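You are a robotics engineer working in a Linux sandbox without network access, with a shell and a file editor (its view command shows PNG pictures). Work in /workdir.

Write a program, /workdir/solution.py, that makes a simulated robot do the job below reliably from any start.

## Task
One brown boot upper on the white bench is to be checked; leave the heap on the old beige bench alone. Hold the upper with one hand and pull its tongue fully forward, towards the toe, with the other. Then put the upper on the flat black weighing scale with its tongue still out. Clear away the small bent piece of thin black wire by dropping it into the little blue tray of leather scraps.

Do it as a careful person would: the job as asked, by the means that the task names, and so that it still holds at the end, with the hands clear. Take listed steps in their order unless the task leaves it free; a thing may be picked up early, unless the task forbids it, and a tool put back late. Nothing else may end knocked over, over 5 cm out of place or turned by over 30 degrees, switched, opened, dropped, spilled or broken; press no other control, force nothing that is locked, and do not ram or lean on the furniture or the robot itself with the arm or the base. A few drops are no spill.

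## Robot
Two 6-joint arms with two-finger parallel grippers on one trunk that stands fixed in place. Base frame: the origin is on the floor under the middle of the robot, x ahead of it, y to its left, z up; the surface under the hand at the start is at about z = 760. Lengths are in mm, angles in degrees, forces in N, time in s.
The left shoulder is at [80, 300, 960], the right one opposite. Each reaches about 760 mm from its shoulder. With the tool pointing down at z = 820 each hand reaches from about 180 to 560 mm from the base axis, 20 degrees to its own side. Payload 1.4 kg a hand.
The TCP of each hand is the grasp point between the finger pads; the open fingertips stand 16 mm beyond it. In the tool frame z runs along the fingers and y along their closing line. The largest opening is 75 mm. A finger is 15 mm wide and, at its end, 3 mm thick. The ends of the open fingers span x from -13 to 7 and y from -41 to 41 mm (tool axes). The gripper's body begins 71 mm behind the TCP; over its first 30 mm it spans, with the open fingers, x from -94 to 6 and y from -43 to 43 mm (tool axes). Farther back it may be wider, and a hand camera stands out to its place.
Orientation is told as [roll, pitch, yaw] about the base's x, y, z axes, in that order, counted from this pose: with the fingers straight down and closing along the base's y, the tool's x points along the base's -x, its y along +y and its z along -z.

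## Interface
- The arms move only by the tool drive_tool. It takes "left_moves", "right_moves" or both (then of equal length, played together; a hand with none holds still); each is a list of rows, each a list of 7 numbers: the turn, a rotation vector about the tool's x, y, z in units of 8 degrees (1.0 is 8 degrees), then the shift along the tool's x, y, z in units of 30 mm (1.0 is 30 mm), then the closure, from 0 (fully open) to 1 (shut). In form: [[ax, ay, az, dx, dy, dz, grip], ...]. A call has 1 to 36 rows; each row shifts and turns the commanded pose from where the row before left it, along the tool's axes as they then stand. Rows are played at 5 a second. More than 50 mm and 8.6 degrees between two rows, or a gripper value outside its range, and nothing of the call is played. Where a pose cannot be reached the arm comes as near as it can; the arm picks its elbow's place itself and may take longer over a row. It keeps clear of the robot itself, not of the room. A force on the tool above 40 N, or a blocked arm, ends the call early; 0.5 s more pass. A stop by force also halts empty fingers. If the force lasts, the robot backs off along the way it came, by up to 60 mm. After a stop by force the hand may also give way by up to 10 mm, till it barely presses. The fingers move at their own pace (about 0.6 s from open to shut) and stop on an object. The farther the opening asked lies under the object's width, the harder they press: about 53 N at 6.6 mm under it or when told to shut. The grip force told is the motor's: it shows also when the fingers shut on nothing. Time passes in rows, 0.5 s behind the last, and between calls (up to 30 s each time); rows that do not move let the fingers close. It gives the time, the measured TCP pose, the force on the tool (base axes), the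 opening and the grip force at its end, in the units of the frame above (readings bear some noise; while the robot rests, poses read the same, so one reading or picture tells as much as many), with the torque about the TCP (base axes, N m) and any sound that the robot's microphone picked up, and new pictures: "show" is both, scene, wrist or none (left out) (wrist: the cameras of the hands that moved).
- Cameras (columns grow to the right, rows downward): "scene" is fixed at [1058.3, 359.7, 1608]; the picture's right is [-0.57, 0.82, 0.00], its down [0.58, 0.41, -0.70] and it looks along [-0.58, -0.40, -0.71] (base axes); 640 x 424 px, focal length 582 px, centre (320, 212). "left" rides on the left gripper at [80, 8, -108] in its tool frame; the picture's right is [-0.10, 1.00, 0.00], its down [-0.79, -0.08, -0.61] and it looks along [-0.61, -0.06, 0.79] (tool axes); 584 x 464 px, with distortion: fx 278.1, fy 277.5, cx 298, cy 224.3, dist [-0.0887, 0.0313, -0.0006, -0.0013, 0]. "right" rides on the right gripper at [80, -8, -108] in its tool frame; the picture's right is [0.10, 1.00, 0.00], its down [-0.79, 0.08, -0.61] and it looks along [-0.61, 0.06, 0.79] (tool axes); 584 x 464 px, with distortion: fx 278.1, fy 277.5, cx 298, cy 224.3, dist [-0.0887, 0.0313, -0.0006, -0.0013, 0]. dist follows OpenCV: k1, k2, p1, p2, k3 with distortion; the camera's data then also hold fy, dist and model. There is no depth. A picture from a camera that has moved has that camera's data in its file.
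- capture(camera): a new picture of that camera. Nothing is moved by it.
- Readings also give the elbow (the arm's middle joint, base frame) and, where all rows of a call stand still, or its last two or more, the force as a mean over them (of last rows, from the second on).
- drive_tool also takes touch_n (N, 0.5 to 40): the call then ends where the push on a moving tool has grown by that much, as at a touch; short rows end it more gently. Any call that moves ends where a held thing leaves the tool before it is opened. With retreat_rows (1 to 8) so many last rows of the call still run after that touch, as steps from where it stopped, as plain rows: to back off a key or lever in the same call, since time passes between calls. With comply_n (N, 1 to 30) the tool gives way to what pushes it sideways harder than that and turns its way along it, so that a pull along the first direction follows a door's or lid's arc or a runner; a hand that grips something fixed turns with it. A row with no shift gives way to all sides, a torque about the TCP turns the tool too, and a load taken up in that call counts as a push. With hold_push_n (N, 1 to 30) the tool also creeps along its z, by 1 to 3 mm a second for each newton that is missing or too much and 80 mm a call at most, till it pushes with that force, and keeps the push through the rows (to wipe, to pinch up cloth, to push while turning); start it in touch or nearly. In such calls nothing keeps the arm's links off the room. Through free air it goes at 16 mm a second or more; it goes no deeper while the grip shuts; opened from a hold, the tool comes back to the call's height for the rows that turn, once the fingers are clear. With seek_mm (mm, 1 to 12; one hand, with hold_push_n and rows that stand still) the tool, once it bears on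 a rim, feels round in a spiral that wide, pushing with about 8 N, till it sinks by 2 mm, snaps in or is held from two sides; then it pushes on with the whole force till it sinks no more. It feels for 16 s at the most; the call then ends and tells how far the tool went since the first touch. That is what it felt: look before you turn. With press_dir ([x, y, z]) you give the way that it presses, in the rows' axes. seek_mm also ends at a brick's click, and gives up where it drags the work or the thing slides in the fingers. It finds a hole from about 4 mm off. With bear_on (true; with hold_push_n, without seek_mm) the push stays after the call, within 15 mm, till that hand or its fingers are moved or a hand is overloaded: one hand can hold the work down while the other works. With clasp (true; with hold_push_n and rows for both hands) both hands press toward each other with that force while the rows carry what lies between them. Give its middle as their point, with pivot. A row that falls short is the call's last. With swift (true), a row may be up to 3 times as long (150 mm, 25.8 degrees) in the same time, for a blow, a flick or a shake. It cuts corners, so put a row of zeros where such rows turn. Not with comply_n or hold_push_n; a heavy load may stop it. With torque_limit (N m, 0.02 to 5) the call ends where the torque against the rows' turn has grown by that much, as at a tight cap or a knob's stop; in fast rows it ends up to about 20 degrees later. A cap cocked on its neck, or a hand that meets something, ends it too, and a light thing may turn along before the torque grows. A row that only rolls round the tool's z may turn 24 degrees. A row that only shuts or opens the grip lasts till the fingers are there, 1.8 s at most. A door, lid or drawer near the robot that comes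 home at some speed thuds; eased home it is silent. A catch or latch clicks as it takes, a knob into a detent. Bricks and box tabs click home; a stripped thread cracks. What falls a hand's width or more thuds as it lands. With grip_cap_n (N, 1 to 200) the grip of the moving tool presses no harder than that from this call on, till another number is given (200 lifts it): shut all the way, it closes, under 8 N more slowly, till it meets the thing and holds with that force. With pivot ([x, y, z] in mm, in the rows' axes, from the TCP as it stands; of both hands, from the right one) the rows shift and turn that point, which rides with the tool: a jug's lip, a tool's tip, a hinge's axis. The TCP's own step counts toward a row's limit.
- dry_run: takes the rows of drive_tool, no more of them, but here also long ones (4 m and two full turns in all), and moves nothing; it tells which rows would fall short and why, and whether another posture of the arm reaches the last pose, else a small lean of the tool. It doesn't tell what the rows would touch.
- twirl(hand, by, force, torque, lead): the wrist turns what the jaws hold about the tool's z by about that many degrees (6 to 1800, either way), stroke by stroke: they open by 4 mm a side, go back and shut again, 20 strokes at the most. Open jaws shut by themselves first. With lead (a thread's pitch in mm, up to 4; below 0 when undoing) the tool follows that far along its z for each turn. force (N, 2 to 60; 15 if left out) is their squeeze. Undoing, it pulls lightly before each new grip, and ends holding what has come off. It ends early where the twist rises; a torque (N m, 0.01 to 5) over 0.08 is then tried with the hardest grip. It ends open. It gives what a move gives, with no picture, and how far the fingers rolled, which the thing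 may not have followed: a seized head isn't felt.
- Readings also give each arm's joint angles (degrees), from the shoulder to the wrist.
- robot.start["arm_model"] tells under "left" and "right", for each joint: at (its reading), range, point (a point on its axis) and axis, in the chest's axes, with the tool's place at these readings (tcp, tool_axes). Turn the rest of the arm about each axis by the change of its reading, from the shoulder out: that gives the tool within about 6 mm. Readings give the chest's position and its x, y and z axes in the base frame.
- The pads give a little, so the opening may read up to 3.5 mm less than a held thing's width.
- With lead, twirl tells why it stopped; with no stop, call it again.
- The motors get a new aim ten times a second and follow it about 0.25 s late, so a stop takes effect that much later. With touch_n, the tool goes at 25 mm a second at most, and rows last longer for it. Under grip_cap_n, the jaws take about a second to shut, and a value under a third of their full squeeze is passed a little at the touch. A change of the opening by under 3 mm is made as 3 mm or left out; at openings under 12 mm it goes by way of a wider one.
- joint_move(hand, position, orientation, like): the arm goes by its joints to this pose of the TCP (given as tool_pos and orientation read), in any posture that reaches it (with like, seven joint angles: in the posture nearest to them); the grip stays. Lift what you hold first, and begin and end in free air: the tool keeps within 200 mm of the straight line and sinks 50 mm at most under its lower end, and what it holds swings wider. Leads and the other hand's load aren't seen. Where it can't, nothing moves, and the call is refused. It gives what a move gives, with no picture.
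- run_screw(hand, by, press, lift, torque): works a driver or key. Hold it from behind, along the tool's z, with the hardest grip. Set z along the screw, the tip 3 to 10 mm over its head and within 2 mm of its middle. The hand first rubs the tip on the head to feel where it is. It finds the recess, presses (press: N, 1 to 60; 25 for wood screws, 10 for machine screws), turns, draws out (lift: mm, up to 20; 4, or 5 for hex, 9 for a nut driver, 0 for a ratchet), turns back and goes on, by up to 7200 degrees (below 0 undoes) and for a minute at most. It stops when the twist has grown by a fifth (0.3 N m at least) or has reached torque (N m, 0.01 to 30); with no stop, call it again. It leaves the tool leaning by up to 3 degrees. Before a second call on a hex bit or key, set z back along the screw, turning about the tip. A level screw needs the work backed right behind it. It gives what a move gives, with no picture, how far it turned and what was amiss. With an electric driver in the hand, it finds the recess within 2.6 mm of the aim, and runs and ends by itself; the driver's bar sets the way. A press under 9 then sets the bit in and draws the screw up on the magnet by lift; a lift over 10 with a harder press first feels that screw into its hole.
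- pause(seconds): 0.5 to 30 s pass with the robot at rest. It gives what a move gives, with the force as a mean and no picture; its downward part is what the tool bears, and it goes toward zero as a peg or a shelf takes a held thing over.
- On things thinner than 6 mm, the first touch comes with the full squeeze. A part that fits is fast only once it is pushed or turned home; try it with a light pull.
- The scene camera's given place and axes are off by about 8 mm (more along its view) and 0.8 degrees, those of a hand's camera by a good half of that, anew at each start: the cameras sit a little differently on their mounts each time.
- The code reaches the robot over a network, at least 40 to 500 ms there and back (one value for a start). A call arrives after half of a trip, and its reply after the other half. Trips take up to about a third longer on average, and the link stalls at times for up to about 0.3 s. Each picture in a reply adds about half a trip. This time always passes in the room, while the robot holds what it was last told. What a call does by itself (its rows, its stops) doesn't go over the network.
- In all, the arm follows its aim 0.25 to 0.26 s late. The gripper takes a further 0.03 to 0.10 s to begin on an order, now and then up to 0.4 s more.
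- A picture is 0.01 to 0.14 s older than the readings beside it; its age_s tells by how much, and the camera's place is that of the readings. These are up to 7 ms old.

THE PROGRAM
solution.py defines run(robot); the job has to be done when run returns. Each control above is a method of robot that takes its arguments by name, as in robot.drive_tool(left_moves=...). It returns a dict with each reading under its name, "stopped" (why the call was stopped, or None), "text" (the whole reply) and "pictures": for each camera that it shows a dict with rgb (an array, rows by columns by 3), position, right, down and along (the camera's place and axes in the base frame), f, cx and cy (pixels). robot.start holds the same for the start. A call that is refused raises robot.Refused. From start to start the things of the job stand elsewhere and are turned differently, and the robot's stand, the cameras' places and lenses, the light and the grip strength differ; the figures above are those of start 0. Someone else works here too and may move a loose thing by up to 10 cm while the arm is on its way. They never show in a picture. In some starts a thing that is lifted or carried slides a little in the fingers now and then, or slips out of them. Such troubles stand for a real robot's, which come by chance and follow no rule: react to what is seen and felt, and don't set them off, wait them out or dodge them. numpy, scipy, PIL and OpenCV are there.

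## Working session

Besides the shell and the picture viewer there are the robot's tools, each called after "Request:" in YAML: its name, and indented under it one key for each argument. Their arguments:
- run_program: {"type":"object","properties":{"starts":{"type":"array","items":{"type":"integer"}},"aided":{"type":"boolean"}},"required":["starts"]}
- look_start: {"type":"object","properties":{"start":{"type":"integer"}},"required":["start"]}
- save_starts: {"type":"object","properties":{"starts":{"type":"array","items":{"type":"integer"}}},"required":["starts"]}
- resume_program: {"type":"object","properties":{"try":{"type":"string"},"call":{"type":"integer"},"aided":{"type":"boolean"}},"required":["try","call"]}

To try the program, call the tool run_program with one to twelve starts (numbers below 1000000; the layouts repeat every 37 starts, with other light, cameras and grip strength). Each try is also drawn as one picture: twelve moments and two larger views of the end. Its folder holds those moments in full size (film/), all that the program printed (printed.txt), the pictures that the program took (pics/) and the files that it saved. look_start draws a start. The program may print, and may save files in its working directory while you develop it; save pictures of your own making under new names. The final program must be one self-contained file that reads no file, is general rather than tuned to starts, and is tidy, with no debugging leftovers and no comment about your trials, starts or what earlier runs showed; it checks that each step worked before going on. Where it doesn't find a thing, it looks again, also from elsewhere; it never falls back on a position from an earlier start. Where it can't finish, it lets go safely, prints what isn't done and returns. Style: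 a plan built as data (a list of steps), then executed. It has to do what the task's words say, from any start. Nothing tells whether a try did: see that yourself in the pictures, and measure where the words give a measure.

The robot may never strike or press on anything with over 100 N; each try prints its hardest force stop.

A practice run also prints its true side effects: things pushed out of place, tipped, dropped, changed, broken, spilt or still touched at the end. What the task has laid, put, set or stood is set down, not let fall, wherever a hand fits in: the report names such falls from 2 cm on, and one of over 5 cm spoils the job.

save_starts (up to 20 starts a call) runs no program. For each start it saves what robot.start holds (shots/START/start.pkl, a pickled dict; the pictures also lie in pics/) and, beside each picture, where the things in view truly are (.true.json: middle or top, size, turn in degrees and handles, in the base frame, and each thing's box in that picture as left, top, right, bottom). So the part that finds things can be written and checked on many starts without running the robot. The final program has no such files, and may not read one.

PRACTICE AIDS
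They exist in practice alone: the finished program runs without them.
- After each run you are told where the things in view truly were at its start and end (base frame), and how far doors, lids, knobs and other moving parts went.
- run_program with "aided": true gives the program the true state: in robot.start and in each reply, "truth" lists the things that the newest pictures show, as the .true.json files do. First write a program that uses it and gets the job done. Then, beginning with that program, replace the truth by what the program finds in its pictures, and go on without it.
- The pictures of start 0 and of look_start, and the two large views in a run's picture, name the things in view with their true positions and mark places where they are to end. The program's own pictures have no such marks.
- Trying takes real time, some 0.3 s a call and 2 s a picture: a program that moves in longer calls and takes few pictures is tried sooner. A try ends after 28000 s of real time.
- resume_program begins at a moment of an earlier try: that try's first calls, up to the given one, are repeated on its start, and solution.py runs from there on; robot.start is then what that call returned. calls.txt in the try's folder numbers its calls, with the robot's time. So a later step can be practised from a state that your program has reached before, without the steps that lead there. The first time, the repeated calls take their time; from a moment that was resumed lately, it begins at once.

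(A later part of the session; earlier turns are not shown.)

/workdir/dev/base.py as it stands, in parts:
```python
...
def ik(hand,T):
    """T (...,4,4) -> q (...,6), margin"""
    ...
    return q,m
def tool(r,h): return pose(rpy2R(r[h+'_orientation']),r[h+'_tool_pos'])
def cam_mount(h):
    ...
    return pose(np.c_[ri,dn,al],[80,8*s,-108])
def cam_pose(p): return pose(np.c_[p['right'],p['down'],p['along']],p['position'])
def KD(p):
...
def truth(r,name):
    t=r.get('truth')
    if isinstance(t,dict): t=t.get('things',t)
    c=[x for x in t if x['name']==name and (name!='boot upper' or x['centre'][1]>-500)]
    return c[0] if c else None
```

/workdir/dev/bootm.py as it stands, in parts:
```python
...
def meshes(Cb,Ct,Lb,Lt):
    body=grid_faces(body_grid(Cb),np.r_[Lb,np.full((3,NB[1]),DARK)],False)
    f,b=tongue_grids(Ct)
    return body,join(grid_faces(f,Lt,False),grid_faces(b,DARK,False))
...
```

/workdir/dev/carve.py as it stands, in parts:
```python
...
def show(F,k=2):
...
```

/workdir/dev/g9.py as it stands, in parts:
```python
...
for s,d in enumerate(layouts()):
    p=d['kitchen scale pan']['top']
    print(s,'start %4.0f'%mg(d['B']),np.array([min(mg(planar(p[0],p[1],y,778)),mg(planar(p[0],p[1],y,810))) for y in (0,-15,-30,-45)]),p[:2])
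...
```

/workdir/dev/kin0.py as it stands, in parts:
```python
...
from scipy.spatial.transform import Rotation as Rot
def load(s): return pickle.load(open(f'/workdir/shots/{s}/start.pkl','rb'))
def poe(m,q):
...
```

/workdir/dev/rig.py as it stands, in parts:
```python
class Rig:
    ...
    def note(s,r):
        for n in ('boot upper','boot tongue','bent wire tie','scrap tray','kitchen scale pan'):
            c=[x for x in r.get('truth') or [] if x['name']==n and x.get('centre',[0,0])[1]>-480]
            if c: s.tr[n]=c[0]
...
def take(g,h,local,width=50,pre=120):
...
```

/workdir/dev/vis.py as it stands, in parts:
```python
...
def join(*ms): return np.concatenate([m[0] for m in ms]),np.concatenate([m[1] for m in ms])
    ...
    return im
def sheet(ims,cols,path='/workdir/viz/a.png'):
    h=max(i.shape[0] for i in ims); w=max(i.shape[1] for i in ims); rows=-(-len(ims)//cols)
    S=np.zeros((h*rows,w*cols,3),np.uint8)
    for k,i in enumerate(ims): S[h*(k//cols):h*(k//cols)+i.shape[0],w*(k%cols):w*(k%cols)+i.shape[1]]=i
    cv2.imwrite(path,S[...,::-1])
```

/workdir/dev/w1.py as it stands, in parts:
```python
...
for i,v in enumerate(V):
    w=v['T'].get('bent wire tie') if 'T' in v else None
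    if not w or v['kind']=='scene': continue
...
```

```bash
cd /workdir; cat > src/a_geometry.py <<'E'
"""Check one boot upper, put it on the scale and clear the bent wire away.

The left hand holds the upper by its side wall while the right hand swings the tongue forward.
Things are found by fitting their known shapes to the pictures, and every grasp is aimed with
the camera of the hand that makes it. The job is the list PLAN at the end of this file.

Lengths are in mm, angles in degrees. A pose is a 4 x 4 matrix, in the base frame if nothing
else is said. Most geometry functions also take stacks of arguments.
"""
from collections import namedtuple

import cv2
import numpy as np
from scipy import ndimage
from scipy.interpolate import CubicSpline
from scipy.spatial import cKDTree
from scipy.spatial.transform import Rotation

# ----------------------------------------------------------------------------------------------
# Geometry
# ----------------------------------------------------------------------------------------------

BENCH = 760.0
FINGERS_DOWN = np.diag([-1.0, 1.0, -1.0])
MIRROR = np.diag([1.0, -1.0, 1.0, 1.0])
inv = np.linalg.inv


def norm(v):
    return np.linalg.norm(v, axis=-1)


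def unit(v):
    return v / (norm(v)[..., None] + 1e-9)


def ramp(x, low, high):
    return np.clip((x - low) / (high - low), 0, 1)


def wrap(angle):
    return (angle + 180) % 360 - 180


def vector(*parts):
    return np.stack(np.broadcast_arrays(*parts), -1).astype(float)


def spin(turn):
    """The rotation matrix of a rotation vector."""
    turn = np.asarray(turn, float)
    flat = Rotation.from_rotvec(np.radians(turn.reshape(-1, 3))).as_matrix()
    return flat.reshape(turn.shape + (3,))


def turn_of(rotation):
    return np.degrees(Rotation.from_matrix(rotation).as_rotvec())


def rot(axis, angle):
    return spin(np.multiply.outer(angle, np.eye(3)["xyz".index(axis)]))


def pose(rotation, position):
    result = np.zeros(np.broadcast_shapes(rotation.shape[:-2], np.shape(position)[:-1]) + (4, 4))
    result[..., :3, :3], result[..., :3, 3], result[..., 3, 3] = rotation, position, 1
    return result


def planar(x, y, yaw, z=BENCH):
    return pose(rot("z", yaw), vector(x, y, z))


def yaw_of(frame):
    return np.degrees(np.arctan2(frame[..., 1, 0], frame[..., 0, 0]))


def about(point, rotation, shift=0):
    """The motion that turns about a point and then shifts."""
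    return pose(rotation, point - rotation @ point + shift)


def place(frame, points):
    return points @ np.swapaxes(frame[..., :3, :3], -1, -2) + frame[..., None, :3, 3]


def shifted(frame, shift):
    return pose(frame[..., :3, :3], frame[..., :3, 3] + shift)


def raised(frame, height):
    return shifted(frame, vector(0, 0, height))


def backed(tool, distance):
    return shifted(tool, -distance * tool[..., :3, 2])


def aim(heading, tilt, roll=0):
    """Fingers tilted from straight down towards a heading, then rolled about themselves."""
    return rot("z", heading) @ rot("y", -tilt) @ rot("z", roll) @ FINGERS_DOWN


def gap(a, b):
    """The distance and the angle between two poses."""
    return norm(a[:3, 3] - b[:3, 3]), norm(turn_of(a[:3, :3].T @ b[:3, :3]))


def between(a, b, count):
    """So many equal steps from pose a to pose b."""
    share = np.arange(1, count + 1)[:, None] / count
    step = inv(a) @ b
    return a @ pose(spin(share * turn_of(step[:3, :3])), share * step[:3, 3])


def grid(*axes):
    return [a.ravel() for a in np.meshgrid(*axes, indexing="ij")]


def box(x, y, z):
    return vector(*grid(x, y, z))


# ----------------------------------------------------------------------------------------------
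# The arms
# ----------------------------------------------------------------------------------------------

SIDE = {"left": 1, "right": -1}
UPPER_ARM, FOREARM, WRIST_LINK, ELBOW_STRAIGHT = 264.0, 252.2, 74.0, 13.8
WRIST = np.array([-44.0, 0.0, -166.3])  # in the tool frame
JOINT_LOW = np.array([-148, -88, 0, -88, 2, -118])
JOINT_HIGH = np.array([173, 118, 175, 88, 178, 118])
FULL_OPENING = 75.0
PALM = box((-94, 8), (-50, 50), (-101, -68))
CAMERA_BODY = box((68, 110), (-26, 26), (-140, -100))


def finger(width, side):
    """The corners of one finger in the tool frame."""
    tip, root = box((-4, 5), (0, 3), (16,)), box((-94, 7), (0, 26), (-71, -58))
    return (np.r_[tip, root] + [0, width / 2, 0]) * [1, side, 1]


def arm_base(hand):
    return np.array([60.0, 300.0 * SIDE[hand], 960.0])


def joints_for(hand, tool):
    """The joint angles for a tool pose, and how many degrees of margin they leave."""
    side = SIDE[hand]
    wrist = tool[..., :3, :3] @ WRIST + tool[..., :3, 3] - arm_base(hand)
    heading = np.degrees(np.arctan2(wrist[..., 1], wrist[..., 0]))
    m = rot("z", -heading) @ tool[..., :3, :3] @ FINGERS_DOWN
    pitch = np.arctan2(m[..., 0, 2], m[..., 2, 2])
    lean = np.degrees(-np.arcsin(np.clip(m[..., 1, 2], -1, 1)))
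    roll = np.degrees(np.arctan2(m[..., 1, 0], m[..., 1, 1]))
    out = norm(wrist[..., :2]) - 20 + WRIST_LINK * np.sin(pitch)
    up = wrist[..., 2] + WRIST_LINK * np.cos(pitch)
    span = np.hypot(out, up)
    cosine = (span**2 - UPPER_ARM**2 - FOREARM**2) / (2 * UPPER_ARM * FOREARM)
    bend = np.arccos(np.clip(cosine, -1, 1))
    inner = np.arctan2(FOREARM * np.sin(bend), UPPER_ARM + FOREARM * np.cos(bend))
    shoulder, elbow = np.degrees(np.arctan2(out, up) - inner), np.degrees(bend) + ELBOW_STRAIGHT
    flex = np.degrees(pitch) - shoulder - elbow + 180
    joints = vector(-side * heading, shoulder, elbow, flex, 90 + side * lean, side * roll)
    margin = np.minimum(joints - JOINT_LOW, JOINT_HIGH - joints).min(-1)
    return joints, np.minimum(margin, (UPPER_ARM + FOREARM - span) / 2)


def tool_at(hand, joints):
    """The tool pose for joint angles."""
    side = SIDE[hand]
    swing, shoulder, elbow, flex, lean, roll = np.moveaxis(joints, -1, 0)
    heading, pitch = rot("z", -side * swing), rot("y", flex + shoulder + elbow - 180)
    links = (UPPER_ARM * rot("y", shoulder) + FOREARM * rot("y", shoulder + elbow - ELBOW_STRAIGHT)
             - WRIST_LINK * pitch)[..., 2] + [20, 0, 0]
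    wrist = arm_base(hand) + (heading @ links[..., None])[..., 0]
    turn = heading @ pitch @ rot("x", side * (lean - 90)) @ rot("z", side * roll) @ FINGERS_DOWN
    return pose(turn, wrist - turn @ WRIST)


def ease(hand, *tools):
    """The least joint margin over some tool poses: below zero, one is out of reach."""
    return np.min([joints_for(hand, tool)[1] for tool in tools], axis=0)


def read_tool(readings, hand):
    turn = Rotation.from_euler("xyz", readings[hand + "_orientation"], degrees=True).as_matrix()
    return pose(turn @ FINGERS_DOWN, readings[hand + "_tool_pos"])


def arm_hulls(readings, hand, with_links):
    """Convex clouds of points that together enclose a hand and, if asked for, its arm."""
    tool, width = read_tool(readings, hand), readings[hand + "_width"]
    hulls = [place(tool, part) for part in (finger(width, 1), finger(width, -1), PALM)]
    if with_links:
        ball = unit(box((-1, 0, 1), (-1, 0, 1), (-1, 0, 1)))
        wrist, elbow = place(tool, WRIST[None]), readings[hand + "_elbow"]
        hulls += [np.r_[arm_base(hand) + 70 * ball, elbow + 60 * ball],
                  np.r_[elbow + 60 * ball, wrist + 85 * ball],
                  np.r_[wrist + 60 * ball, hulls[-1]],
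                  np.r_[wrist + 15 * ball, place(tool, CAMERA_BODY)]]
    return hulls


E
python3 - <<'E'
import pickle,numpy as np
Cb,Ct,Lb,Lt=pickle.load(open('/workdir/dev/model.pkl','rb'))
f=lambda r:' '.join(','.join(map(str,p)) for p in r)
body='\n'.join('    '+f(r[k:k+8]) for r in np.round(Cb).astype(int) for k in (0,8,16))
tong='\n'.join('    '+f(r) for r in np.round(Ct).astype(int))
open('/workdir/src/b_shapes.py','w').write('''# ----------------------------------------------------------------------------------------------
# The shapes of the things, each in its own frame with the origin on the surface it stands on
# ----------------------------------------------------------------------------------------------

LIGHT, DARK, BROWN, BLUE, MIXED = range(5)
Mesh = namedtuple("Mesh", "quads colours")

# The upper, toe towards +x: six rings of 24 points from the welt up to the opening.
BOOT_RINGS = """
'''+body+'''
"""
# Its black panels, as outlines in the cells of its mesh (round, up).
BOOT_PANELS = (
    "0,0 0,9 14,9 21,1 27,0",
    "143,0 143,9 129,8 122,2 101,1 101,0",
    "32,0 42,0 45,6 51,8 59,10 65,16 68,16 71,20 70,22 55,23 55,27 89,27 85,23 74,22 73,19 83,11"
    " 89,9 95,9 99,6 101,0",
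    "45,6 36,15 32,21 32,24 28,27 33,27 33,23 35,21 35,19 42,13 51,8",
    "95,9 101,12 108,18 112,27 115,27 107,14 99,6",
)
# Its tongue when upright: six rows of five points from the root to the tip.
TONGUE_ROWS = """
'''+tong+'''
"""
TONGUE_ROOT = np.array([40.6, 0.0, 62.0])
TONGUE_TRAVEL = 75.0
SCALE_HEIGHT, TRAY_HEIGHT = 18.0, 35.0
# The corners of the wire, and the directions in which it can face the bench.
WIRE_CORNERS = "-29,-20,-5 -26,0,-9 -7,5,6 15,9,14 22,2,-9 24,-16,-5"
WIRE_RESTS = ((0, 0, -1), (-0.04, 0.95, -0.3), (0.05, -0.6, 0.8))


def table(text):
    return np.array([point.split(",") for point in text.split()], float)


def hinge(angle):
    """The tongue's pose in the boot's frame."""
    return about(TONGUE_ROOT, rot("y", angle))


def smooth(points, count, axis, closed=False):
    """So many equal steps of a spline through a net of points."""
    if closed:
        points = np.concatenate([points, points.take([0], axis)], axis)
    knots = np.linspace(0, count, points.shape[axis])
    spline = CubicSpline(knots, points, axis, "periodic" if closed else "natural")
    return spline(np.arange(count + 1))


def skin(net, colours):
    """The mesh over a net of points."""
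    quads = np.stack([net[:-1, :-1], net[:-1, 1:], net[1:, 1:], net[1:, :-1]], 2)
    return Mesh(quads.reshape(-1, 4, 3), np.broadcast_to(colours, quads.shape[:2]).ravel())


def merged(meshes):
    return Mesh(*map(np.concatenate, zip(*meshes)))


def outline(length, width, radius, height):
    """A closed, rounded rectangle."""
    corners = []
    for k, (sx, sy) in enumerate(((1, 1), (-1, 1), (-1, -1), (1, -1))):
        centre = [sx * (length / 2 - radius), sy * (width / 2 - radius), height]
        corners.append(centre + radius * rot("z", 90 * k + np.arange(0, 91, 30))[..., 0])
    sides = [np.linspace(a[-1], b[0], 7)[1:-1] for a, b in zip(corners, np.roll(corners, -1, 0))]
    return np.concatenate([*(part for pair in zip(corners, sides) for part in pair), corners[0][:1]])


def boot_meshes():
    net = smooth(smooth(table(BOOT_RINGS).reshape(6, 24, 3), 28, 0), 144, 1, closed=True)
    inside = [net[-1] * [1, k, 1] - [0, 0, depth] for k, depth in ((0.85, 0), (0.7, 12), (0, 25))]
    colours = np.full((31, 144), BROWN, np.uint8)
    colours[28:] = DARK
    for panel in BOOT_PANELS:
        cv2.fillPoly(colours, [table(panel).astype(np.int32)], DARK)
    body = skin(np.concatenate([net, inside]), colours)

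    net = smooth(smooth(table(TONGUE_ROWS).reshape(6, 5, 3), 24, 0), 18, 1)
    padding = np.zeros_like(net)
    padding[1:-1, 1:-1] = 3.5 * unit(np.cross(*np.gradient(net, axis=(1, 0))))[1:-1, 1:-1]
    front, back = np.full((24, 18), BROWN), np.full((24, 18), DARK)
    front[16:, 5:12], back[:4] = DARK, MIXED
    return body, merged([skin(net + padding, front), skin((net - padding)[:, ::-1], back)])


def scale_mesh():
    top = [outline(220 * k, 170 * k, 16 * k, SCALE_HEIGHT) for k in np.linspace(1, 0, 8)]
    foot = [outline(190, 145, 14, 1), outline(190, 145, 14, 12), outline(220, 170, 16, 13)]
    return skin(np.array(foot + top), DARK)


def tray_mesh():
    rings = ((88, 118, 10, 0), (89, 119, 10, 18), (90, 120, 11, 35), (85, 115, 9, 35),
             (84, 114, 8, 18), (84, 114, 8, 3), (70, 104, 6, 3), (35, 52, 3, 3), (0, 0, 0, 3))
    colours = np.array([BLUE] * 6 + [MIXED] * 2)[:, None]
    return skin(np.array([outline(*ring) for ring in rings]), colours)


def halo(length, width, height):
    """The band of bare bench that is seen round a thing."""
    return skin(np.array([outline(length + k, width + k, 20, height) for k in (70, 45, 20)]), LIGHT)


def wire_points(rest):
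    """Points along the wire, lying in one of its ways, with its middle over the origin."""
    corners = table(WIRE_CORNERS)
    corners = Rotation.align_vectors([(0, 0, -1)], [rest])[0].apply(corners)
    corners[:, 2] += 1.5 - corners[:, 2].min()
    return np.concatenate([np.linspace(a, b, 9)[1:] for a, b in zip(corners, corners[1:])])


''')
E
cat > src/c_vision.py <<'E'
# ----------------------------------------------------------------------------------------------
# Seeing
#
# A guess about a thing is ten numbers: its x, y and yaw, the angle of its tongue if it has one,
# and the bias of the hand that looks at it (a shift, then a turn about the TCP).
# ----------------------------------------------------------------------------------------------

WORK_AREA = np.array([[280, -420], [950, 420]])
# What a pixel's colour (light, dark, brown, blue) says for each colour of a mesh.
EVIDENCE = np.array([[0, -1, -0.5, -1], [-1, 0.6, 0, -1], [-1, 0, 1, -1], [-1, -0.5, 0, 1],
                     [-0.5, 0, 0.5, 0.5]], np.float32)
Sight = namedtuple("Sight", "thing guess quality")


def in_work_area(points):
    return ((points[..., :2] > WORK_AREA[0]) & (points[..., :2] < WORK_AREA[1])).all(-1)


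def sample(image, pixels):
    """Interpolated values of an image at a 2-d array of pixels; zero outside it."""
    return cv2.remap(image, np.clip(pixels, -9, 9999).astype(np.float32), None, cv2.INTER_LINEAR)


class View:
    """One picture, sorted into colours, with the robot's own parts masked."""

    def __init__(self, picture, camera, readings):
        self.frame = pose(np.c_[picture["right"], picture["down"], picture["along"]],
                          picture["position"])
        self.focal = np.array([picture["f"], picture.get("fy", picture["f"])], np.float32)
        self.centre = np.array([picture["cx"], picture["cy"]], np.float32)
        self.lens = np.array(picture.get("dist", np.zeros(5)), np.float32)
        self.pivot = (read_tool(readings, camera) if camera in SIDE else self.frame)[:3, 3]
        self.size = picture["rgb"].shape[:2]
        self.blurred = {}
        robot = self.robot_mask(camera, readings)
        self.rgb = self.balanced(picture["rgb"], robot)
        red, blue = self.rgb[..., 0], self.rgb[..., 2]
        warmth = (red - blue) / (red + blue + 0.06)
        brown, blue = ramp(warmth, 0.07, 0.2), ramp(-warmth, 0.2, 0.35)
        dark = (1 - brown - blue) * ramp(self.rgb.mean(2), 0.46, 0.30)
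        self.free = (~robot | (brown + blue > 0.9)).astype(np.float32)
        self.colours = np.dstack([1 - dark - brown - blue, dark, brown, blue]) * self.free[..., None]

    def robot_mask(self, camera, readings):
        mask = np.zeros(self.size, np.uint8)
        for hand in SIDE:
            slack = 4 if hand == camera else 12
            for hull in arm_hulls(readings, hand, with_links=hand != camera):
                cloud = (hull[:, None] + slack * np.r_[np.eye(3), -np.eye(3)]).reshape(-1, 3)
                points = place(inv(self.frame), cloud)
                if points[:, 2].max() > 20:
                    corners = self.pixels(points).astype(np.int32)
                    cv2.fillConvexPoly(mask, cv2.convexHull(corners), 1)
        return mask > 0

    def balanced(self, rgb, robot):
        """The picture scaled so that the lit bench is white."""
        rgb = cv2.GaussianBlur(rgb.astype(np.float32), (0, 0), 0.6)
        rows, columns = grid(*(np.arange(0, n, 6) for n in self.size))
        bench = in_work_area(self.on_level(vector(columns, rows), BENCH)) & ~robot[rows, columns]
        values = rgb[rows, columns][bench if bench.sum() > 50 else slice(None)]
        values = values[np.argsort(values.sum(1))]
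        return rgb / (np.median(values[int(0.7 * len(values)):int(0.95 * len(values))], 0) + 1)

    def camera(self, bias):
        return about(self.pivot, spin(bias[..., 3:]), bias[..., :3]) @ self.frame

    def pixels(self, points):
        """Where points of the camera's frame show."""
        flat = points[..., :2] / np.maximum(points[..., 2:], 10)
        r2 = np.minimum(flat[..., :1]**2 + flat[..., 1:]**2, 3)
        return flat * (1 + r2 * (self.lens[0] + r2 * self.lens[1])) * self.focal + self.centre

    def rays(self, pixels):
        """The points at depth 1 of the camera's frame that show at these pixels."""
        flat = (pixels - self.centre) / self.focal
        for _ in range(6):
            flat = flat + (pixels - self.pixels(np.c_[flat, np.ones(len(flat))] * 100)) / self.focal
        return np.c_[flat, np.ones(len(flat))]

    def on_level(self, pixels, height):
        rays, eye = self.rays(pixels) @ self.frame[:3, :3].T, self.frame[:3, 3]
        return eye + rays * (height - eye[2]) / np.minimum(rays[:, 2:], -1e-3)

    def map(self, name, blur):
        """The evidence for a mesh colour, or for thin dark lines, blurred by so many pixels."""
        blur = 2**np.round(np.log2(max(blur, 0.5)))
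        if (name, blur) not in self.blurred:
            image = self.lines() if name == "lines" else self.colours @ EVIDENCE[name]
            self.blurred[name, blur] = cv2.GaussianBlur(image, (0, 0), blur)
        return self.blurred[name, blur]

    def lines(self):
        """How much darker than the bare bench on both sides each pixel is."""
        if "lines" not in self.blurred:
            ground = cv2.morphologyEx(self.rgb, cv2.MORPH_CLOSE, np.ones((7, 7)))
            level = ground.mean(2) + 0.01
            bare = (level > 0.3) & (np.ptp(ground, axis=2) < 0.25 * level) & (self.free > 0)
            bare = cv2.erode(bare.astype(np.uint8), np.ones((3, 3)))
            darker = (1 - (self.rgb + 0.01) / (ground + 0.01)).min(2)
            self.blurred["lines"] = np.maximum(darker - 0.04, 0) * bare
        return self.blurred["lines"]


class Solid:
    """A thing that is known by its coloured surface."""

    def __init__(self, meshes, colour, height, around=None):
        self.meshes, self.colour, self.height = meshes, colour, height
        self.patches = []
        for part, mesh in [*enumerate(meshes), *([(0, around)] if around else [])]:
            stride = 1 + 4 * (len(mesh.quads) > 500) + 6 * (len(mesh.quads) > 2000)
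            quads, colours = mesh.quads[::stride], mesh.colours[::stride]
            areas = stride * np.cross(quads[:, 2] - quads[:, 0], quads[:, 3] - quads[:, 1]) / 2
            self.patches += [(part, c, quads[colours == c].mean(1), areas[colours == c])
                             for c in np.unique(colours)]

    def parts(self, view, guess, level):
        """The poses of its parts in the camera's frame."""
        x, y, yaw, angle = np.moveaxis(guess[..., :4], -1, 0)
        body = inv(view.camera(guess[..., 4:])) @ planar(x, y, yaw, level)
        return [body] + [body @ hinge(angle) for _ in self.meshes[1:]]

    def hints(self, view):
        return view.colours[..., self.colour]

    def score(self, view, guesses, level, blur):
        """The evidence inside its silhouette, in square pixels, for each guess."""
        total, parts = 0, self.parts(view, guesses, level)
        for part, colour, centres, areas in self.patches:
            eye = inv(parts[part])[:, :3, 3]
            facing = np.maximum(eye @ areas.T - (centres * areas).sum(1), 0).astype(np.float32)
            points = place(parts[part].astype(np.float32), centres.astype(np.float32))
            weight = facing * (points[..., 2] > 30) / np.einsum("ijk,ijk->ij", points, points)**1.5
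            total = total + (weight * sample(view.map(colour, blur), view.pixels(points))).sum(1)
        return total * view.focal[0]**2

    def edges(self, view, parts):
        """The visible colour borders: pixels, normals, colours inside and outside, 3-d points."""
        quads = np.concatenate([place(p, mesh.quads) for p, mesh in zip(parts, self.meshes)])
        centres = quads.mean(1)
        normals = np.cross(quads[:, 2] - quads[:, 0], quads[:, 3] - quads[:, 1])
        drawn = ((normals * centres).sum(1) < 0) & (norm(quads[..., :2]) < 2 * quads[..., 2]).all(1)
        order = np.flatnonzero(drawn)[np.argsort(-norm(centres[drawn]))]
        faces = np.full((2 * view.size[0], 2 * view.size[1]), -1, np.int32)
        for index, corners in zip(order.tolist(), (32 * view.pixels(quads[order]) + 8).astype("i")):
            cv2.fillConvexPoly(faces, corners, index, 8, 4)
        colour = np.append(merged(self.meshes).colours, -1).astype(np.int8)
        depth = np.append(centres[:, 2], np.inf)

        found = [np.zeros((0, 7))]
        for inner in (DARK, BROWN, BLUE):
            region = (colour[faces] == inner).astype(np.uint8)
            for line in cv2.findContours(region, cv2.RETR_LIST, cv2.CHAIN_APPROX_NONE)[0]:
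                if len(line) < 20:
                    continue
                line = ndimage.gaussian_filter1d(line[:, 0].astype(float), 4, 0, mode="wrap")
                out = unit(np.roll(line, -4, 0) - np.roll(line, 4, 0))[::6, ::-1] * [-1, 1]
                across = line[::6] + np.multiply.outer([-5, -3, 3, 5], out)
                face = ndimage.map_coordinates(faces, across.T[::-1], order=0, cval=-1).T
                outer = colour[face[2]]
                clean = (colour[face] == vector(inner, inner, outer, outer).T).all(0) & (outer < inner)
                front = np.where(depth[face[1]] <= depth[face[2]], face[1], face[2])
                found.append(np.c_[line[::6] / 2 - 0.25, out, 0 * outer + inner, outer, front][clean])
        found = np.concatenate(found)
        found = found[::len(found) // 700 + 1]
        inner, outer, face = found[:, 4:].astype(int).T
        points = view.rays(found[:, :2]) * depth[face, None]
        return found[:, :2], found[:, 2:4], inner, outer, points, face >= len(self.meshes[0].quads)

    @staticmethod
    def match(view, pixels, normals, inner, outer, reach):
        """For each border: how far along its normal it lies in the picture, and how clearly."""
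        steps, each = np.arange(-reach - 3, reach + 4), np.arange(len(pixels))
        track = pixels[:, None] + steps[:, None] * normals[:, None]
        colours, free = sample(view.colours, track), sample(view.free, track) > 0.99
        inside = colours[each, :, inner] * free
        outside = np.where(outer[:, None] < 0, 1 - inside, colours[each, :, outer]) * free
        window = np.array([0.25, 0.35, 0.4, 0, 0, 0, 0])
        clear = (ndimage.correlate1d(inside, window) * ndimage.correlate1d(outside, window[::-1]))
        best = 3 + np.argmax((clear * (1 - 0.35 * abs(steps) / reach))[:, 3:-3], 1)
        near = each[:, None], best[:, None] + np.arange(-2, 3)
        share = (inside[near] / (inside[near] + outside[near] + 1e-3)).sum(1)
        offset = steps[best] + np.clip(share - 2.5, -1.5, 1.5)
        return offset, clear[each, best], free[:, reach:reach + 7].all(1)

    def refine(self, view, guess, level, prior, doubt):
        """Pull its borders onto the picture's. The quality is the share that comes to match."""
        for reach in (14, 8, 5, 3):
            parts = self.parts(view, guess, level)
            pixels, normals, inner, outer, points, hinged = self.edges(view, parts)
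            if len(pixels) < 20:
                return Sight(self, guess, 0.0)
            offset, clear, free = self.match(view, pixels, normals, inner, outer, reach)
            trust = clear * (clear > 0.25) * free
            probes = self.parts(view, guess + 0.05 * np.eye(10), level)
            moved = np.where(hinged[:, None], place(probes[-1] @ inv(parts[-1]), points),
                             place(probes[0] @ inv(parts[0]), points))
            slope = ((view.pixels(moved) - view.pixels(points)) * normals).sum(2).T / 0.05
            step = np.zeros(10)
            for tolerance in np.geomspace(0.7 * reach, max(1, reach / 5), 6):
                miss = slope @ step - offset
                weight = trust / (1 + (miss / tolerance)**2)**2 / max(2, tolerance)**2 / 2
                step -= np.linalg.solve(slope.T @ (slope * weight[:, None]) + np.diag(doubt**-2.0),
                                        slope.T @ (weight * miss) + (guess + step - prior) / doubt**2)
            guess = guess + step
        matched = (abs(slope @ step - offset) < 2) & (trust > 0)
        return Sight(self, guess, matched.sum() / (free.sum() + 20))


class Wire:
    """The bent wire, lying in one of its ways: known as a thin dark line."""

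    height = 10.0

    def __init__(self, rest):
        self.points = wire_points(rest)

    @staticmethod
    def hints(view):
        return np.maximum(view.map("lines", 0) - 0.04, 0)

    def track(self, view, guesses, level):
        x, y, yaw = guesses[:, :3].T
        frames = inv(view.camera(guesses[:, 4:])) @ planar(x, y, yaw, level)
        return view.pixels(place(frames, self.points))

    def score(self, view, guesses, level, blur):
        """How dark its five stretches are, the palest counting most."""
        dark = np.sqrt(sample(view.map("lines", blur), self.track(view, guesses, level)))
        return dark.mean(1) + dark.reshape(-1, 5, 8).mean(2).min(1)

    def refine(self, view, guess, level, prior, doubt):
        """The quality is the share of it that is dark, times the share of the dark that it covers."""
        track = self.track(view, guess[None], level)
        dark = sample(view.map("lines", 0), track)[0]
        line = cv2.polylines(np.zeros(view.size, np.uint8), track.round().astype("i"), False, 1)
        distance = cv2.distanceTransform(1 - line, cv2.DIST_L2, 3)
        energy = view.map("lines", 0)**2
        covered = energy[distance < 2.5].sum() / (energy[distance < 4 + line.sum() / 7].sum() + 1e-3)
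        return Sight(self, guess, ramp(dark, 0.02, max(0.12, 0.6 * np.median(dark))).mean() * covered)


SHAPES = {
    "boot": [Solid(boot_meshes(), BROWN, 75.0)],
    "scale": [Solid([scale_mesh()], DARK, SCALE_HEIGHT, halo(220, 170, SCALE_HEIGHT))],
    "tray": [Solid([tray_mesh()], BLUE, 20.0, halo(90, 120, TRAY_HEIGHT))],
    "wire": [Wire(rest) for rest in WIRE_RESTS],
}


def best_fit(view, thing, starts, level, prior, doubt, chance):
    """Climb from the most promising of many first guesses and return the best sight."""
    distance = np.median(norm(starts[:, :2] - view.frame[:2, 3])**2) + (view.frame[2, 3] - level)**2
    per_mm = view.focal[0] / np.sqrt(distance)
    size = 60 if isinstance(thing, Wire) else 200
    steps = np.minimum(doubt, [size / 10, size / 10, 12, 12, 8, 8, 8, 2.5, 2.5, 2.5])

    def rate(guesses, blur):
        score = thing.score(view, guesses, level, blur * per_mm * size / 200)
        return score - 0.004 * abs(score).max() * (((guesses - prior) / doubt)**2).sum(1)

    leaders = []
    for guess in starts[np.argsort(-rate(starts, 10))[:600]]:
        apart = [norm(guess[:2] - g[:2]) > size / 6 or abs(wrap(guess[2] - g[2])) > 25 for g in leaders]
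        if all(apart) and len(leaders) < (12 if isinstance(thing, Wire) else 6):
            leaders.append(guess)
    leaders = np.array(leaders)
    spread = np.tile(np.diag(steps), (len(leaders), 1, 1))
    for blur in np.geomspace(8, 2, 12 if isinstance(thing, Wire) else 7):
        noise = chance.standard_normal((len(leaders), 140, spread.shape[1]))
        tries = leaders[:, None] + noise @ spread
        scores = rate(tries.reshape(-1, 10), blur).reshape(len(leaders), -1)
        elite = np.take_along_axis(tries, np.argsort(-scores)[:, :18, None], 1)
        change = np.concatenate([(elite - leaders[:, None]) / np.sqrt(18 / 0.7), 0.5 * spread], 1)
        leaders, spread = elite.mean(1), np.linalg.qr(change, mode="r")
    ranked = leaders[np.argsort(-rate(leaders, 2))][:4 if isinstance(thing, Wire) else 2]
    return max((thing.refine(view, g, level, prior, doubt) for g in ranked), key=lambda s: s.quality)


def search(view, name, level, prior, doubt, anywhere):
    """The best sight of a thing, near the prior guess or anywhere in the work area."""
    chance, sights = np.random.default_rng(0), [Sight(None, prior, 0.0)]
    for thing in SHAPES[name]:
        starts = prior + doubt * chance.standard_normal((3000, 10)) * chance.random((3000, 1))
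        if anywhere:
            pixels = np.argwhere(thing.hints(view) > (0 if name == "wire" else 0.7))[:, ::-1]
            spots = view.on_level(pixels[::len(pixels) // 20000 + 1], level + thing.height)
            spots = spots[in_work_area(spots), :2]
            if not len(spots):
                continue
            starts = np.tile(prior, (8000, 1))
            starts[:, :2] = chance.choice(spots, 8000) + chance.normal(0, 8, (8000, 2))
            starts[:, 2] = chance.uniform(-180, 180, 8000)
        sights.append(best_fit(view, thing, starts, level, prior, doubt, chance))
    return max(sights, key=lambda sight: sight.quality)


E
cat > dev/lib.py <<'E'
import sys,json,pickle,time,glob,os
def use(parts='abc'):
    g={}
    for f in sorted(glob.glob('/workdir/src/[%s]_*.py'%parts)): exec(compile(open(f).read(),f,'exec'),g)
    return g
import numpy as np, cv2
np.set_printoptions(precision=1,suppress=True,linewidth=170)
def load(s): return pickle.load(open(f'/workdir/shots/{s}/start.pkl','rb'))
NAMES={'boot upper':'boot','kitchen scale':'scale','scrap tray':'tray','bent wire tie':'wire'}
def truths(ts):
    d={}
    for t in ts:
        if t['name']=='boot upper' and t['centre'][1]<-450: continue
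        if t['name'] in NAMES: d[NAMES[t['name']]]=np.array([*t['centre'][:2],t['yaw']+(90 if t['name']=='kitchen scale' else 0)])
        if t['name']=='boot tongue' and t['centre'][1]>-450: d['ang']=t['now']
    return d
def start_truth(s):
    d={}
    for c in ('scene','left','right'): d.update(truths(json.load(open(f'/workdir/shots/{s}/pics/000_{c}.true.json'))['things']))
    return d
STARTS=list(range(37))+list(range(1000,1020))
def sheet(ims,cols,path='/workdir/viz/a.png'):
    h=max(i.shape[0] for i in ims); w=max(i.shape[1] for i in ims); rows=-(-len(ims)//cols)
    S=np.zeros((h*rows,w*cols,3),np.uint8)
    for k,i in enumerate(ims): S[h*(k//cols):h*(k//cols)+i.shape[0],w*(k%cols):w*(k%cols)+i.shape[1]]=i
    cv2.imwrite(path,S[...,::-1])
def draw(view,sights,level=760.,text='',mask=True):
    im=(255*np.clip(view.rgb/1.15,0,1)**.75).astype(np.uint8).copy()
    if mask: im[view.free<.5]=(im[view.free<.5]*.7+[60,0,0]).astype(np.uint8)
    for s in sights:
        if s is None or s.thing is None: continue
        if hasattr(s.thing,'points'): P=s.thing.track(view,s.guess[None],level)[0][::2]; col=(255,0,0)
        else: P=s.thing.edges(view,s.thing.parts(view,s.guess,level))[0]; col=(0,255,0)
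        for p in P.round().astype(int): cv2.circle(im,tuple(p.tolist()),0,col,-1)
    cv2.putText(im,text,(4,16),0,.55,(255,0,255),2); return im
E
cat > dev/v1.py <<'E'
from lib import *
globals().update(use())
import base
q=np.random.default_rng(0).uniform([-60,-20,40,-60,20,-100],[60,80,140,60,160,100],(200,6))
for h in SIDE:
    T=tool_at(h,q); q2,m=joints_for(h,T); ok=base.ik(h,T)[1]>0; print(np.percentile(abs(q2-q).max(1),[50,80,100]),np.abs(base.ik(h,T)[0]-q2)[ok].max())
ims=[]
for s in (11,2,1010):
    st=load(s)
    for c in ('scene','left','right'):
        t=time.time(); v=View(st['pictures'][c],c,st); t1=time.time()-t; S=[]
        for n in SHAPES:
            t=time.time()
            d=np.array([1e3,1e3,1e4,1 if n=='boot' else .01]+([.01]*6 if c=='scene' else [.01,.01,8,2.5,2.5,.01]))
            x=search(v,n,760.,np.r_[600,0,np.zeros(8)],d,True); S.append(x); print(s,c,n,x.guess[:4],start_truth(s)[n],'%.2f'%x.quality,'t %.2f %.2f'%(t1,time.time()-t))
        ims.append(draw(v,S,text=f'{s} {c}'))
sheet(ims,3)
E
export OMP_NUM_THREADS=1 OPENBLAS_NUM_THREADS=1; python3 dev/v1.py
```

```text
[  0.   0. 360.] 0.046638775437898516
[  0.   0. 360.] 0.046638775437898516
11 scene boot [699.7   8.5  15.   -0.4] [688.   9.  15.] 0.82 t 0.08 2.24
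11 scene scale [ 546.7  196.6 -180.     0. ] [537. 210.   0.] 0.50 t 0.08 1.35
11 scene tray [ 804.4 -185.4  148.     0. ] [ 785. -190.  148.] 0.43 t 0.08 0.75
11 scene wire [950.  363.1 -70.9  -0. ] [ 483. -169.  179.] 0.65 t 0.08 0.82
11 left boot [497.9 154.9 -74.4  -0. ] [688.   9.  15.] 0.19 t 0.04 1.33
11 left scale [533.8 201.4 177.5  -0. ] [537. 210.   0.] 0.72 t 0.04 1.13
11 left tray [ 807.3 -242.8  147.4   -0. ] [ 785. -190.  148.] 0.39 t 0.04 0.96
11 left wire [541.  357.9  76.5   0. ] [ 483. -169.  179.] 0.59 t 0.04 1.07
11 right boot [698.5   1.1  14.5  -0. ] [688.   9.  15.] 0.64 t 0.02 1.42
11 right scale [533.4 185.6 176.2  -0. ] [537. 210.   0.] 0.60 t 0.02 1.38
11 right tray [ 787.8 -206.5  -33.9   -0. ] [ 785. -190.  148.] 0.39 t 0.02 0.94
11 right wire [573.6 359.8  82.8  -0. ] [ 483. -169.  179.] 0.62 t 0.02 1.07
2 scene boot [564.5  47.3  -0.5  -0.1] [571.  49.  -2.] 0.74 t 0.04 1.82
2 scene scale [ 489.3  256.8 -178.3    0. ] [500. 263.   0.] 0.59 t 0.04 1.61
2 scene tray [ 812.4 -100.3   56.8    0. ] [ 812. -110.   56.] 0.52 t 0.04 1.17
2 scene wire [391.6 261.4  79.1  -0. ] [540. -54. -29.] 0.79 t 0.04 1.14
2 left boot [ 563.1   57.4 -172.3   -0. ] [571.  49.  -2.] 0.27 t 0.04 1.66
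2 left scale [ 486.9  273.  -175.6    0. ] [500. 263.   0.] 0.79 t 0.04 1.79
2 left tray [600.   0.   0.   0.] [ 812. -110.   56.] 0.00 t 0.04 0.98
2 left wire [398.4 283.7 -58.5  -0. ] [540. -54. -29.] 0.54 t 0.04 1.12
2 right boot [593.3  26.2  -8.3   0.1] [571.  49.  -2.] 0.64 t 0.04 1.75
2 right scale [582.5  76.4 -10.4  -0. ] [500. 263.   0.] 0.35 t 0.04 1.61
2 right tray [600.   0.   0.   0.] [ 812. -110.   56.] 0.00 t 0.04 1.29
2 right wire [846.6 247.5  15.9  -0. ] [540. -54. -29.] 0.55 t 0.04 1.12
1010 scene boot [693.5   2.1  15.2   0.1] [688.   9.  15.] 0.87 t 0.04 1.62
1010 scene scale [543.8 200.7   1.1   0. ] [537. 210.   0.] 0.83 t 0.04 1.46
1010 scene tray [ 789.2 -204.8  -30.1    0. ] [ 785. -190.  148.] 0.53 t 0.04 1.32
1010 scene wire [428.9 184.8  63.9   0. ] [ 483. -169.  179.] 0.57 t 0.04 1.11
1010 left boot [606.9  62.3  82.4   0. ] [688.   9.  15.] 0.21 t 0.04 1.66
1010 left scale [526.5 199.6 176.8  -0. ] [537. 210.   0.] 0.74 t 0.04 1.48
1010 left tray [ 801.6 -245.2  -31.5    0. ] [ 785. -190.  148.] 0.39 t 0.04 0.97
1010 left wire [571.1 352.8 -76.9   0. ] [ 483. -169.  179.] 0.57 t 0.04 1.15
1010 right boot [691.5   6.   18.   -0. ] [688.   9.  15.] 0.65 t 0.04 1.96
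1010 right scale [542.2 181.1 178.2  -0. ] [537. 210.   0.] 0.67 t 0.04 1.44
1010 right tray [ 807.7 -208.2  145.7   -0. ] [ 785. -190.  148.] 0.55 t 0.04 1.49
1010 right wire [ 484.  -177.3  179.4   -0. ] [ 483. -169.  179.] 0.99 t 0.04 1.08
```

View /workdir/viz/a.png

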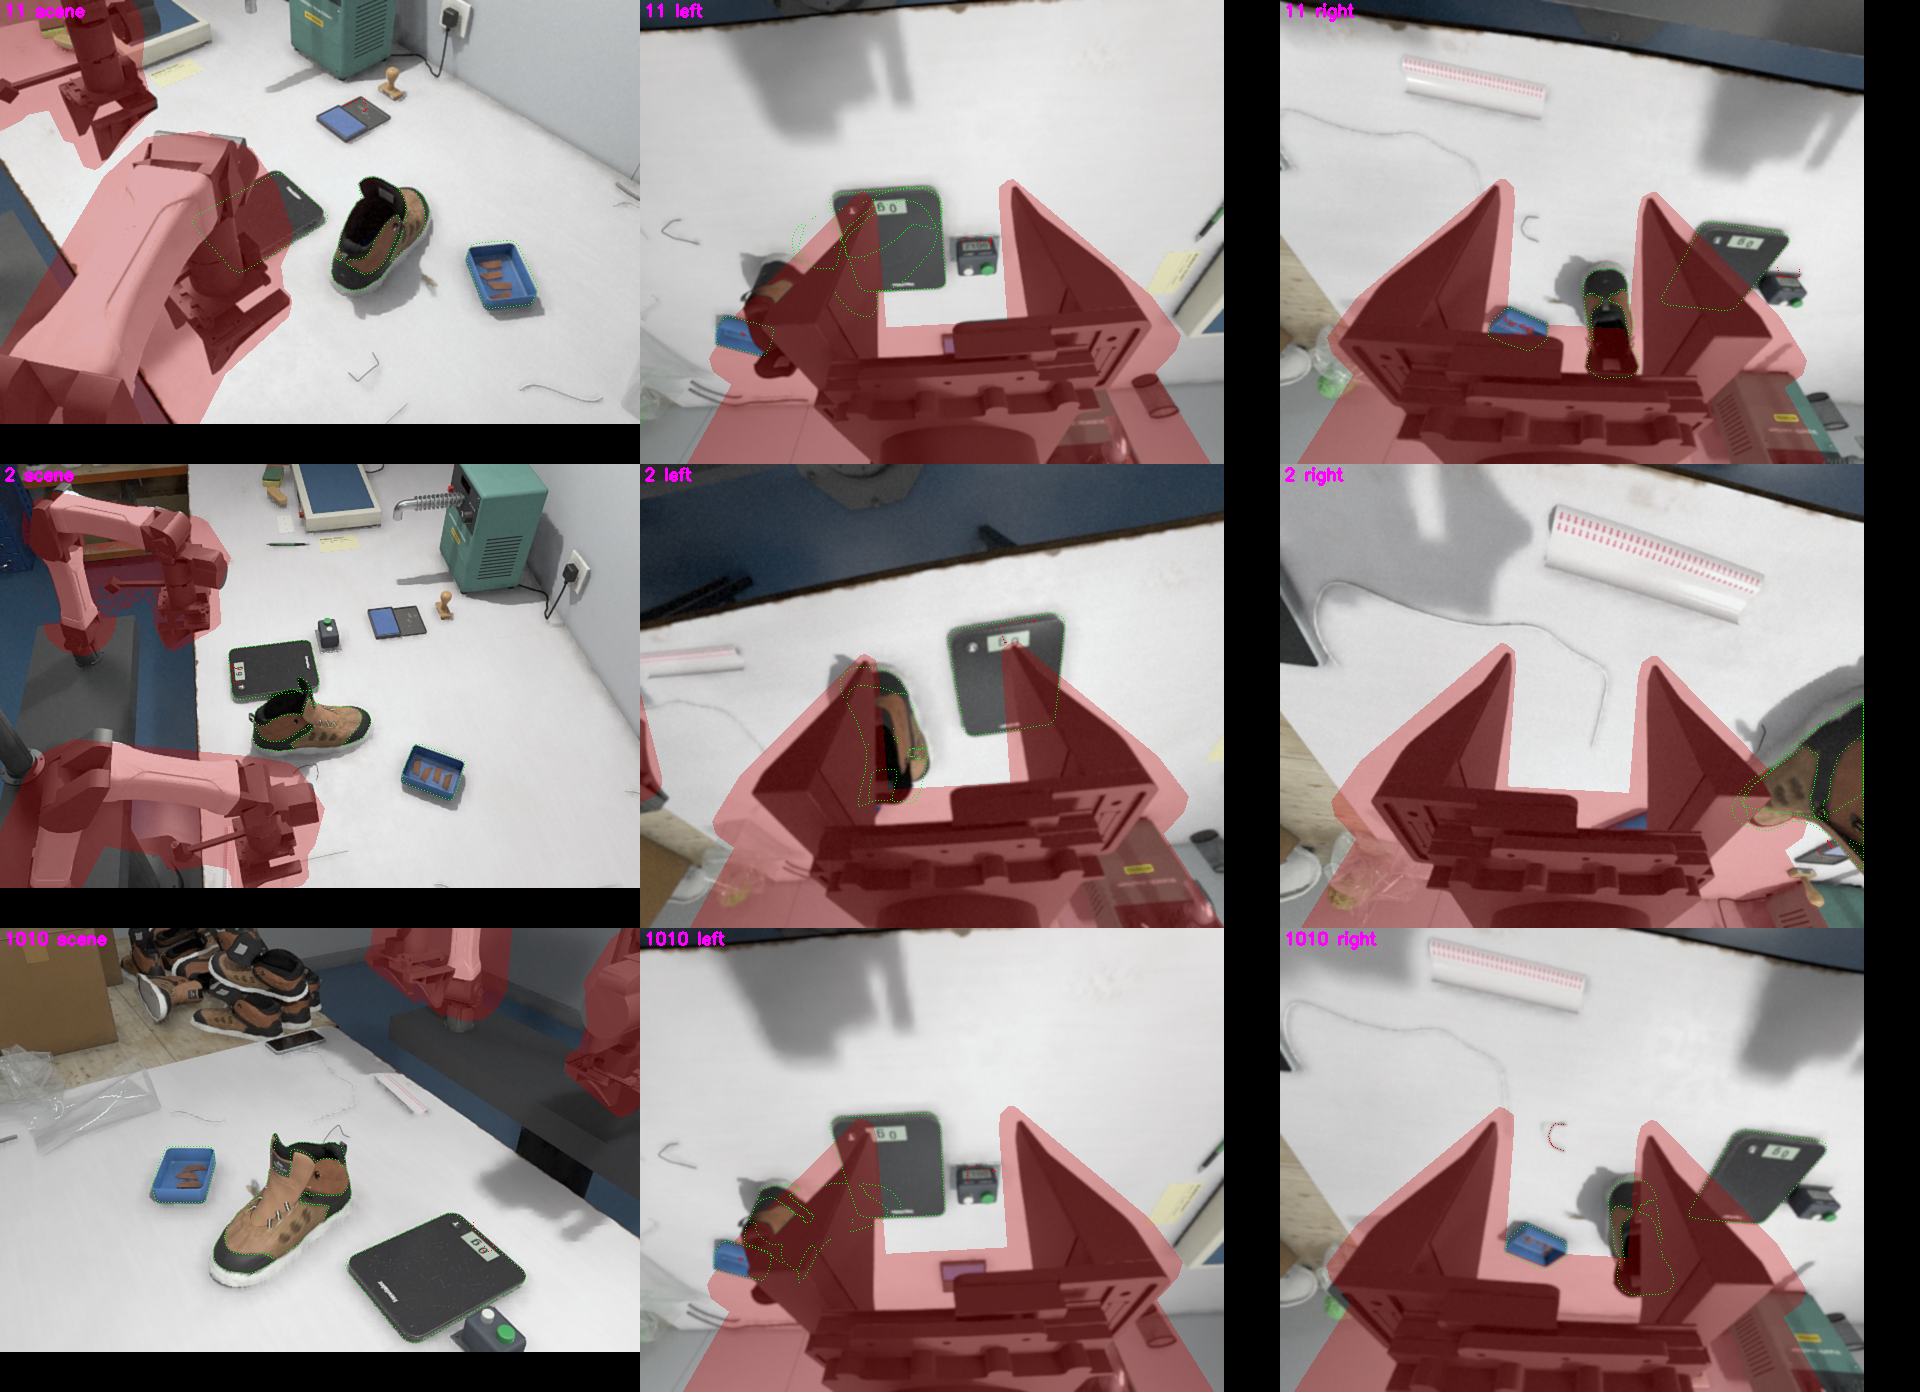

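```bash
cd /workdir; export OMP_NUM_THREADS=1 OPENBLAS_NUM_THREADS=1; python3 - <<'E'
import re
p='/workdir/src/c_vision.py'; s=open(p).read()
a=s.index("            ground = cv2.morphologyEx"); b=s.index('        return self.blurred["lines"]')
s=s[:a]+'''            ground = cv2.morphologyEx(self.rgb, cv2.MORPH_CLOSE, np.ones((7, 7)))
            level = ground.mean(2) + 0.01
            darker = (1 - (self.rgb + 0.01) / (ground + 0.01)).min(2)
            bare = (level > 0.3) & (np.ptp(ground, axis=2) < 0.2 * level) & (self.free > 0)
            bare &= cv2.morphologyEx(darker, cv2.MORPH_OPEN, np.ones((6, 6))) < 0.3
            bare = cv2.morphologyEx(bare.astype(np.uint8), cv2.MORPH_OPEN, np.ones((15, 15)))
            self.blurred["lines"] = np.maximum(darker - 0.04, 0) * cv2.erode(bare, np.ones((5, 5)))
'''+s[b:]
open(p,'w').write(s)
p='/workdir/src/a_geometry.py'; s=open(p).read()
s=s.replace("(-101, -68))","(-101, -73))").replace("box((-94, 7), (0, 26), (-71, -58))","box((-90, 7), (0, 24), (-71, -61))"); open(p,'w').write(s)
E
cat > dev/v2.py <<'E'
from lib import *
globals().update(use())
ims=[]
for s in (1,7,9,10,1001,1009,1011,1015,1018):
    st=load(s); v=View(st['pictures']['scene'],'scene',st)
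    im=np.dstack([(255-np.clip(v.lines()*1200,0,255)).astype(np.uint8)]*3).copy()
    u=v.pixels(place(inv(v.frame),np.r_[start_truth(s)['wire'][:2],770][None]))[0].astype(int); cv2.circle(im,tuple(u.tolist()),30,(255,0,0),1); ims.append(im)
sheet(ims,3)
E
python3 dev/v2.py
```

```text
(no output)
```

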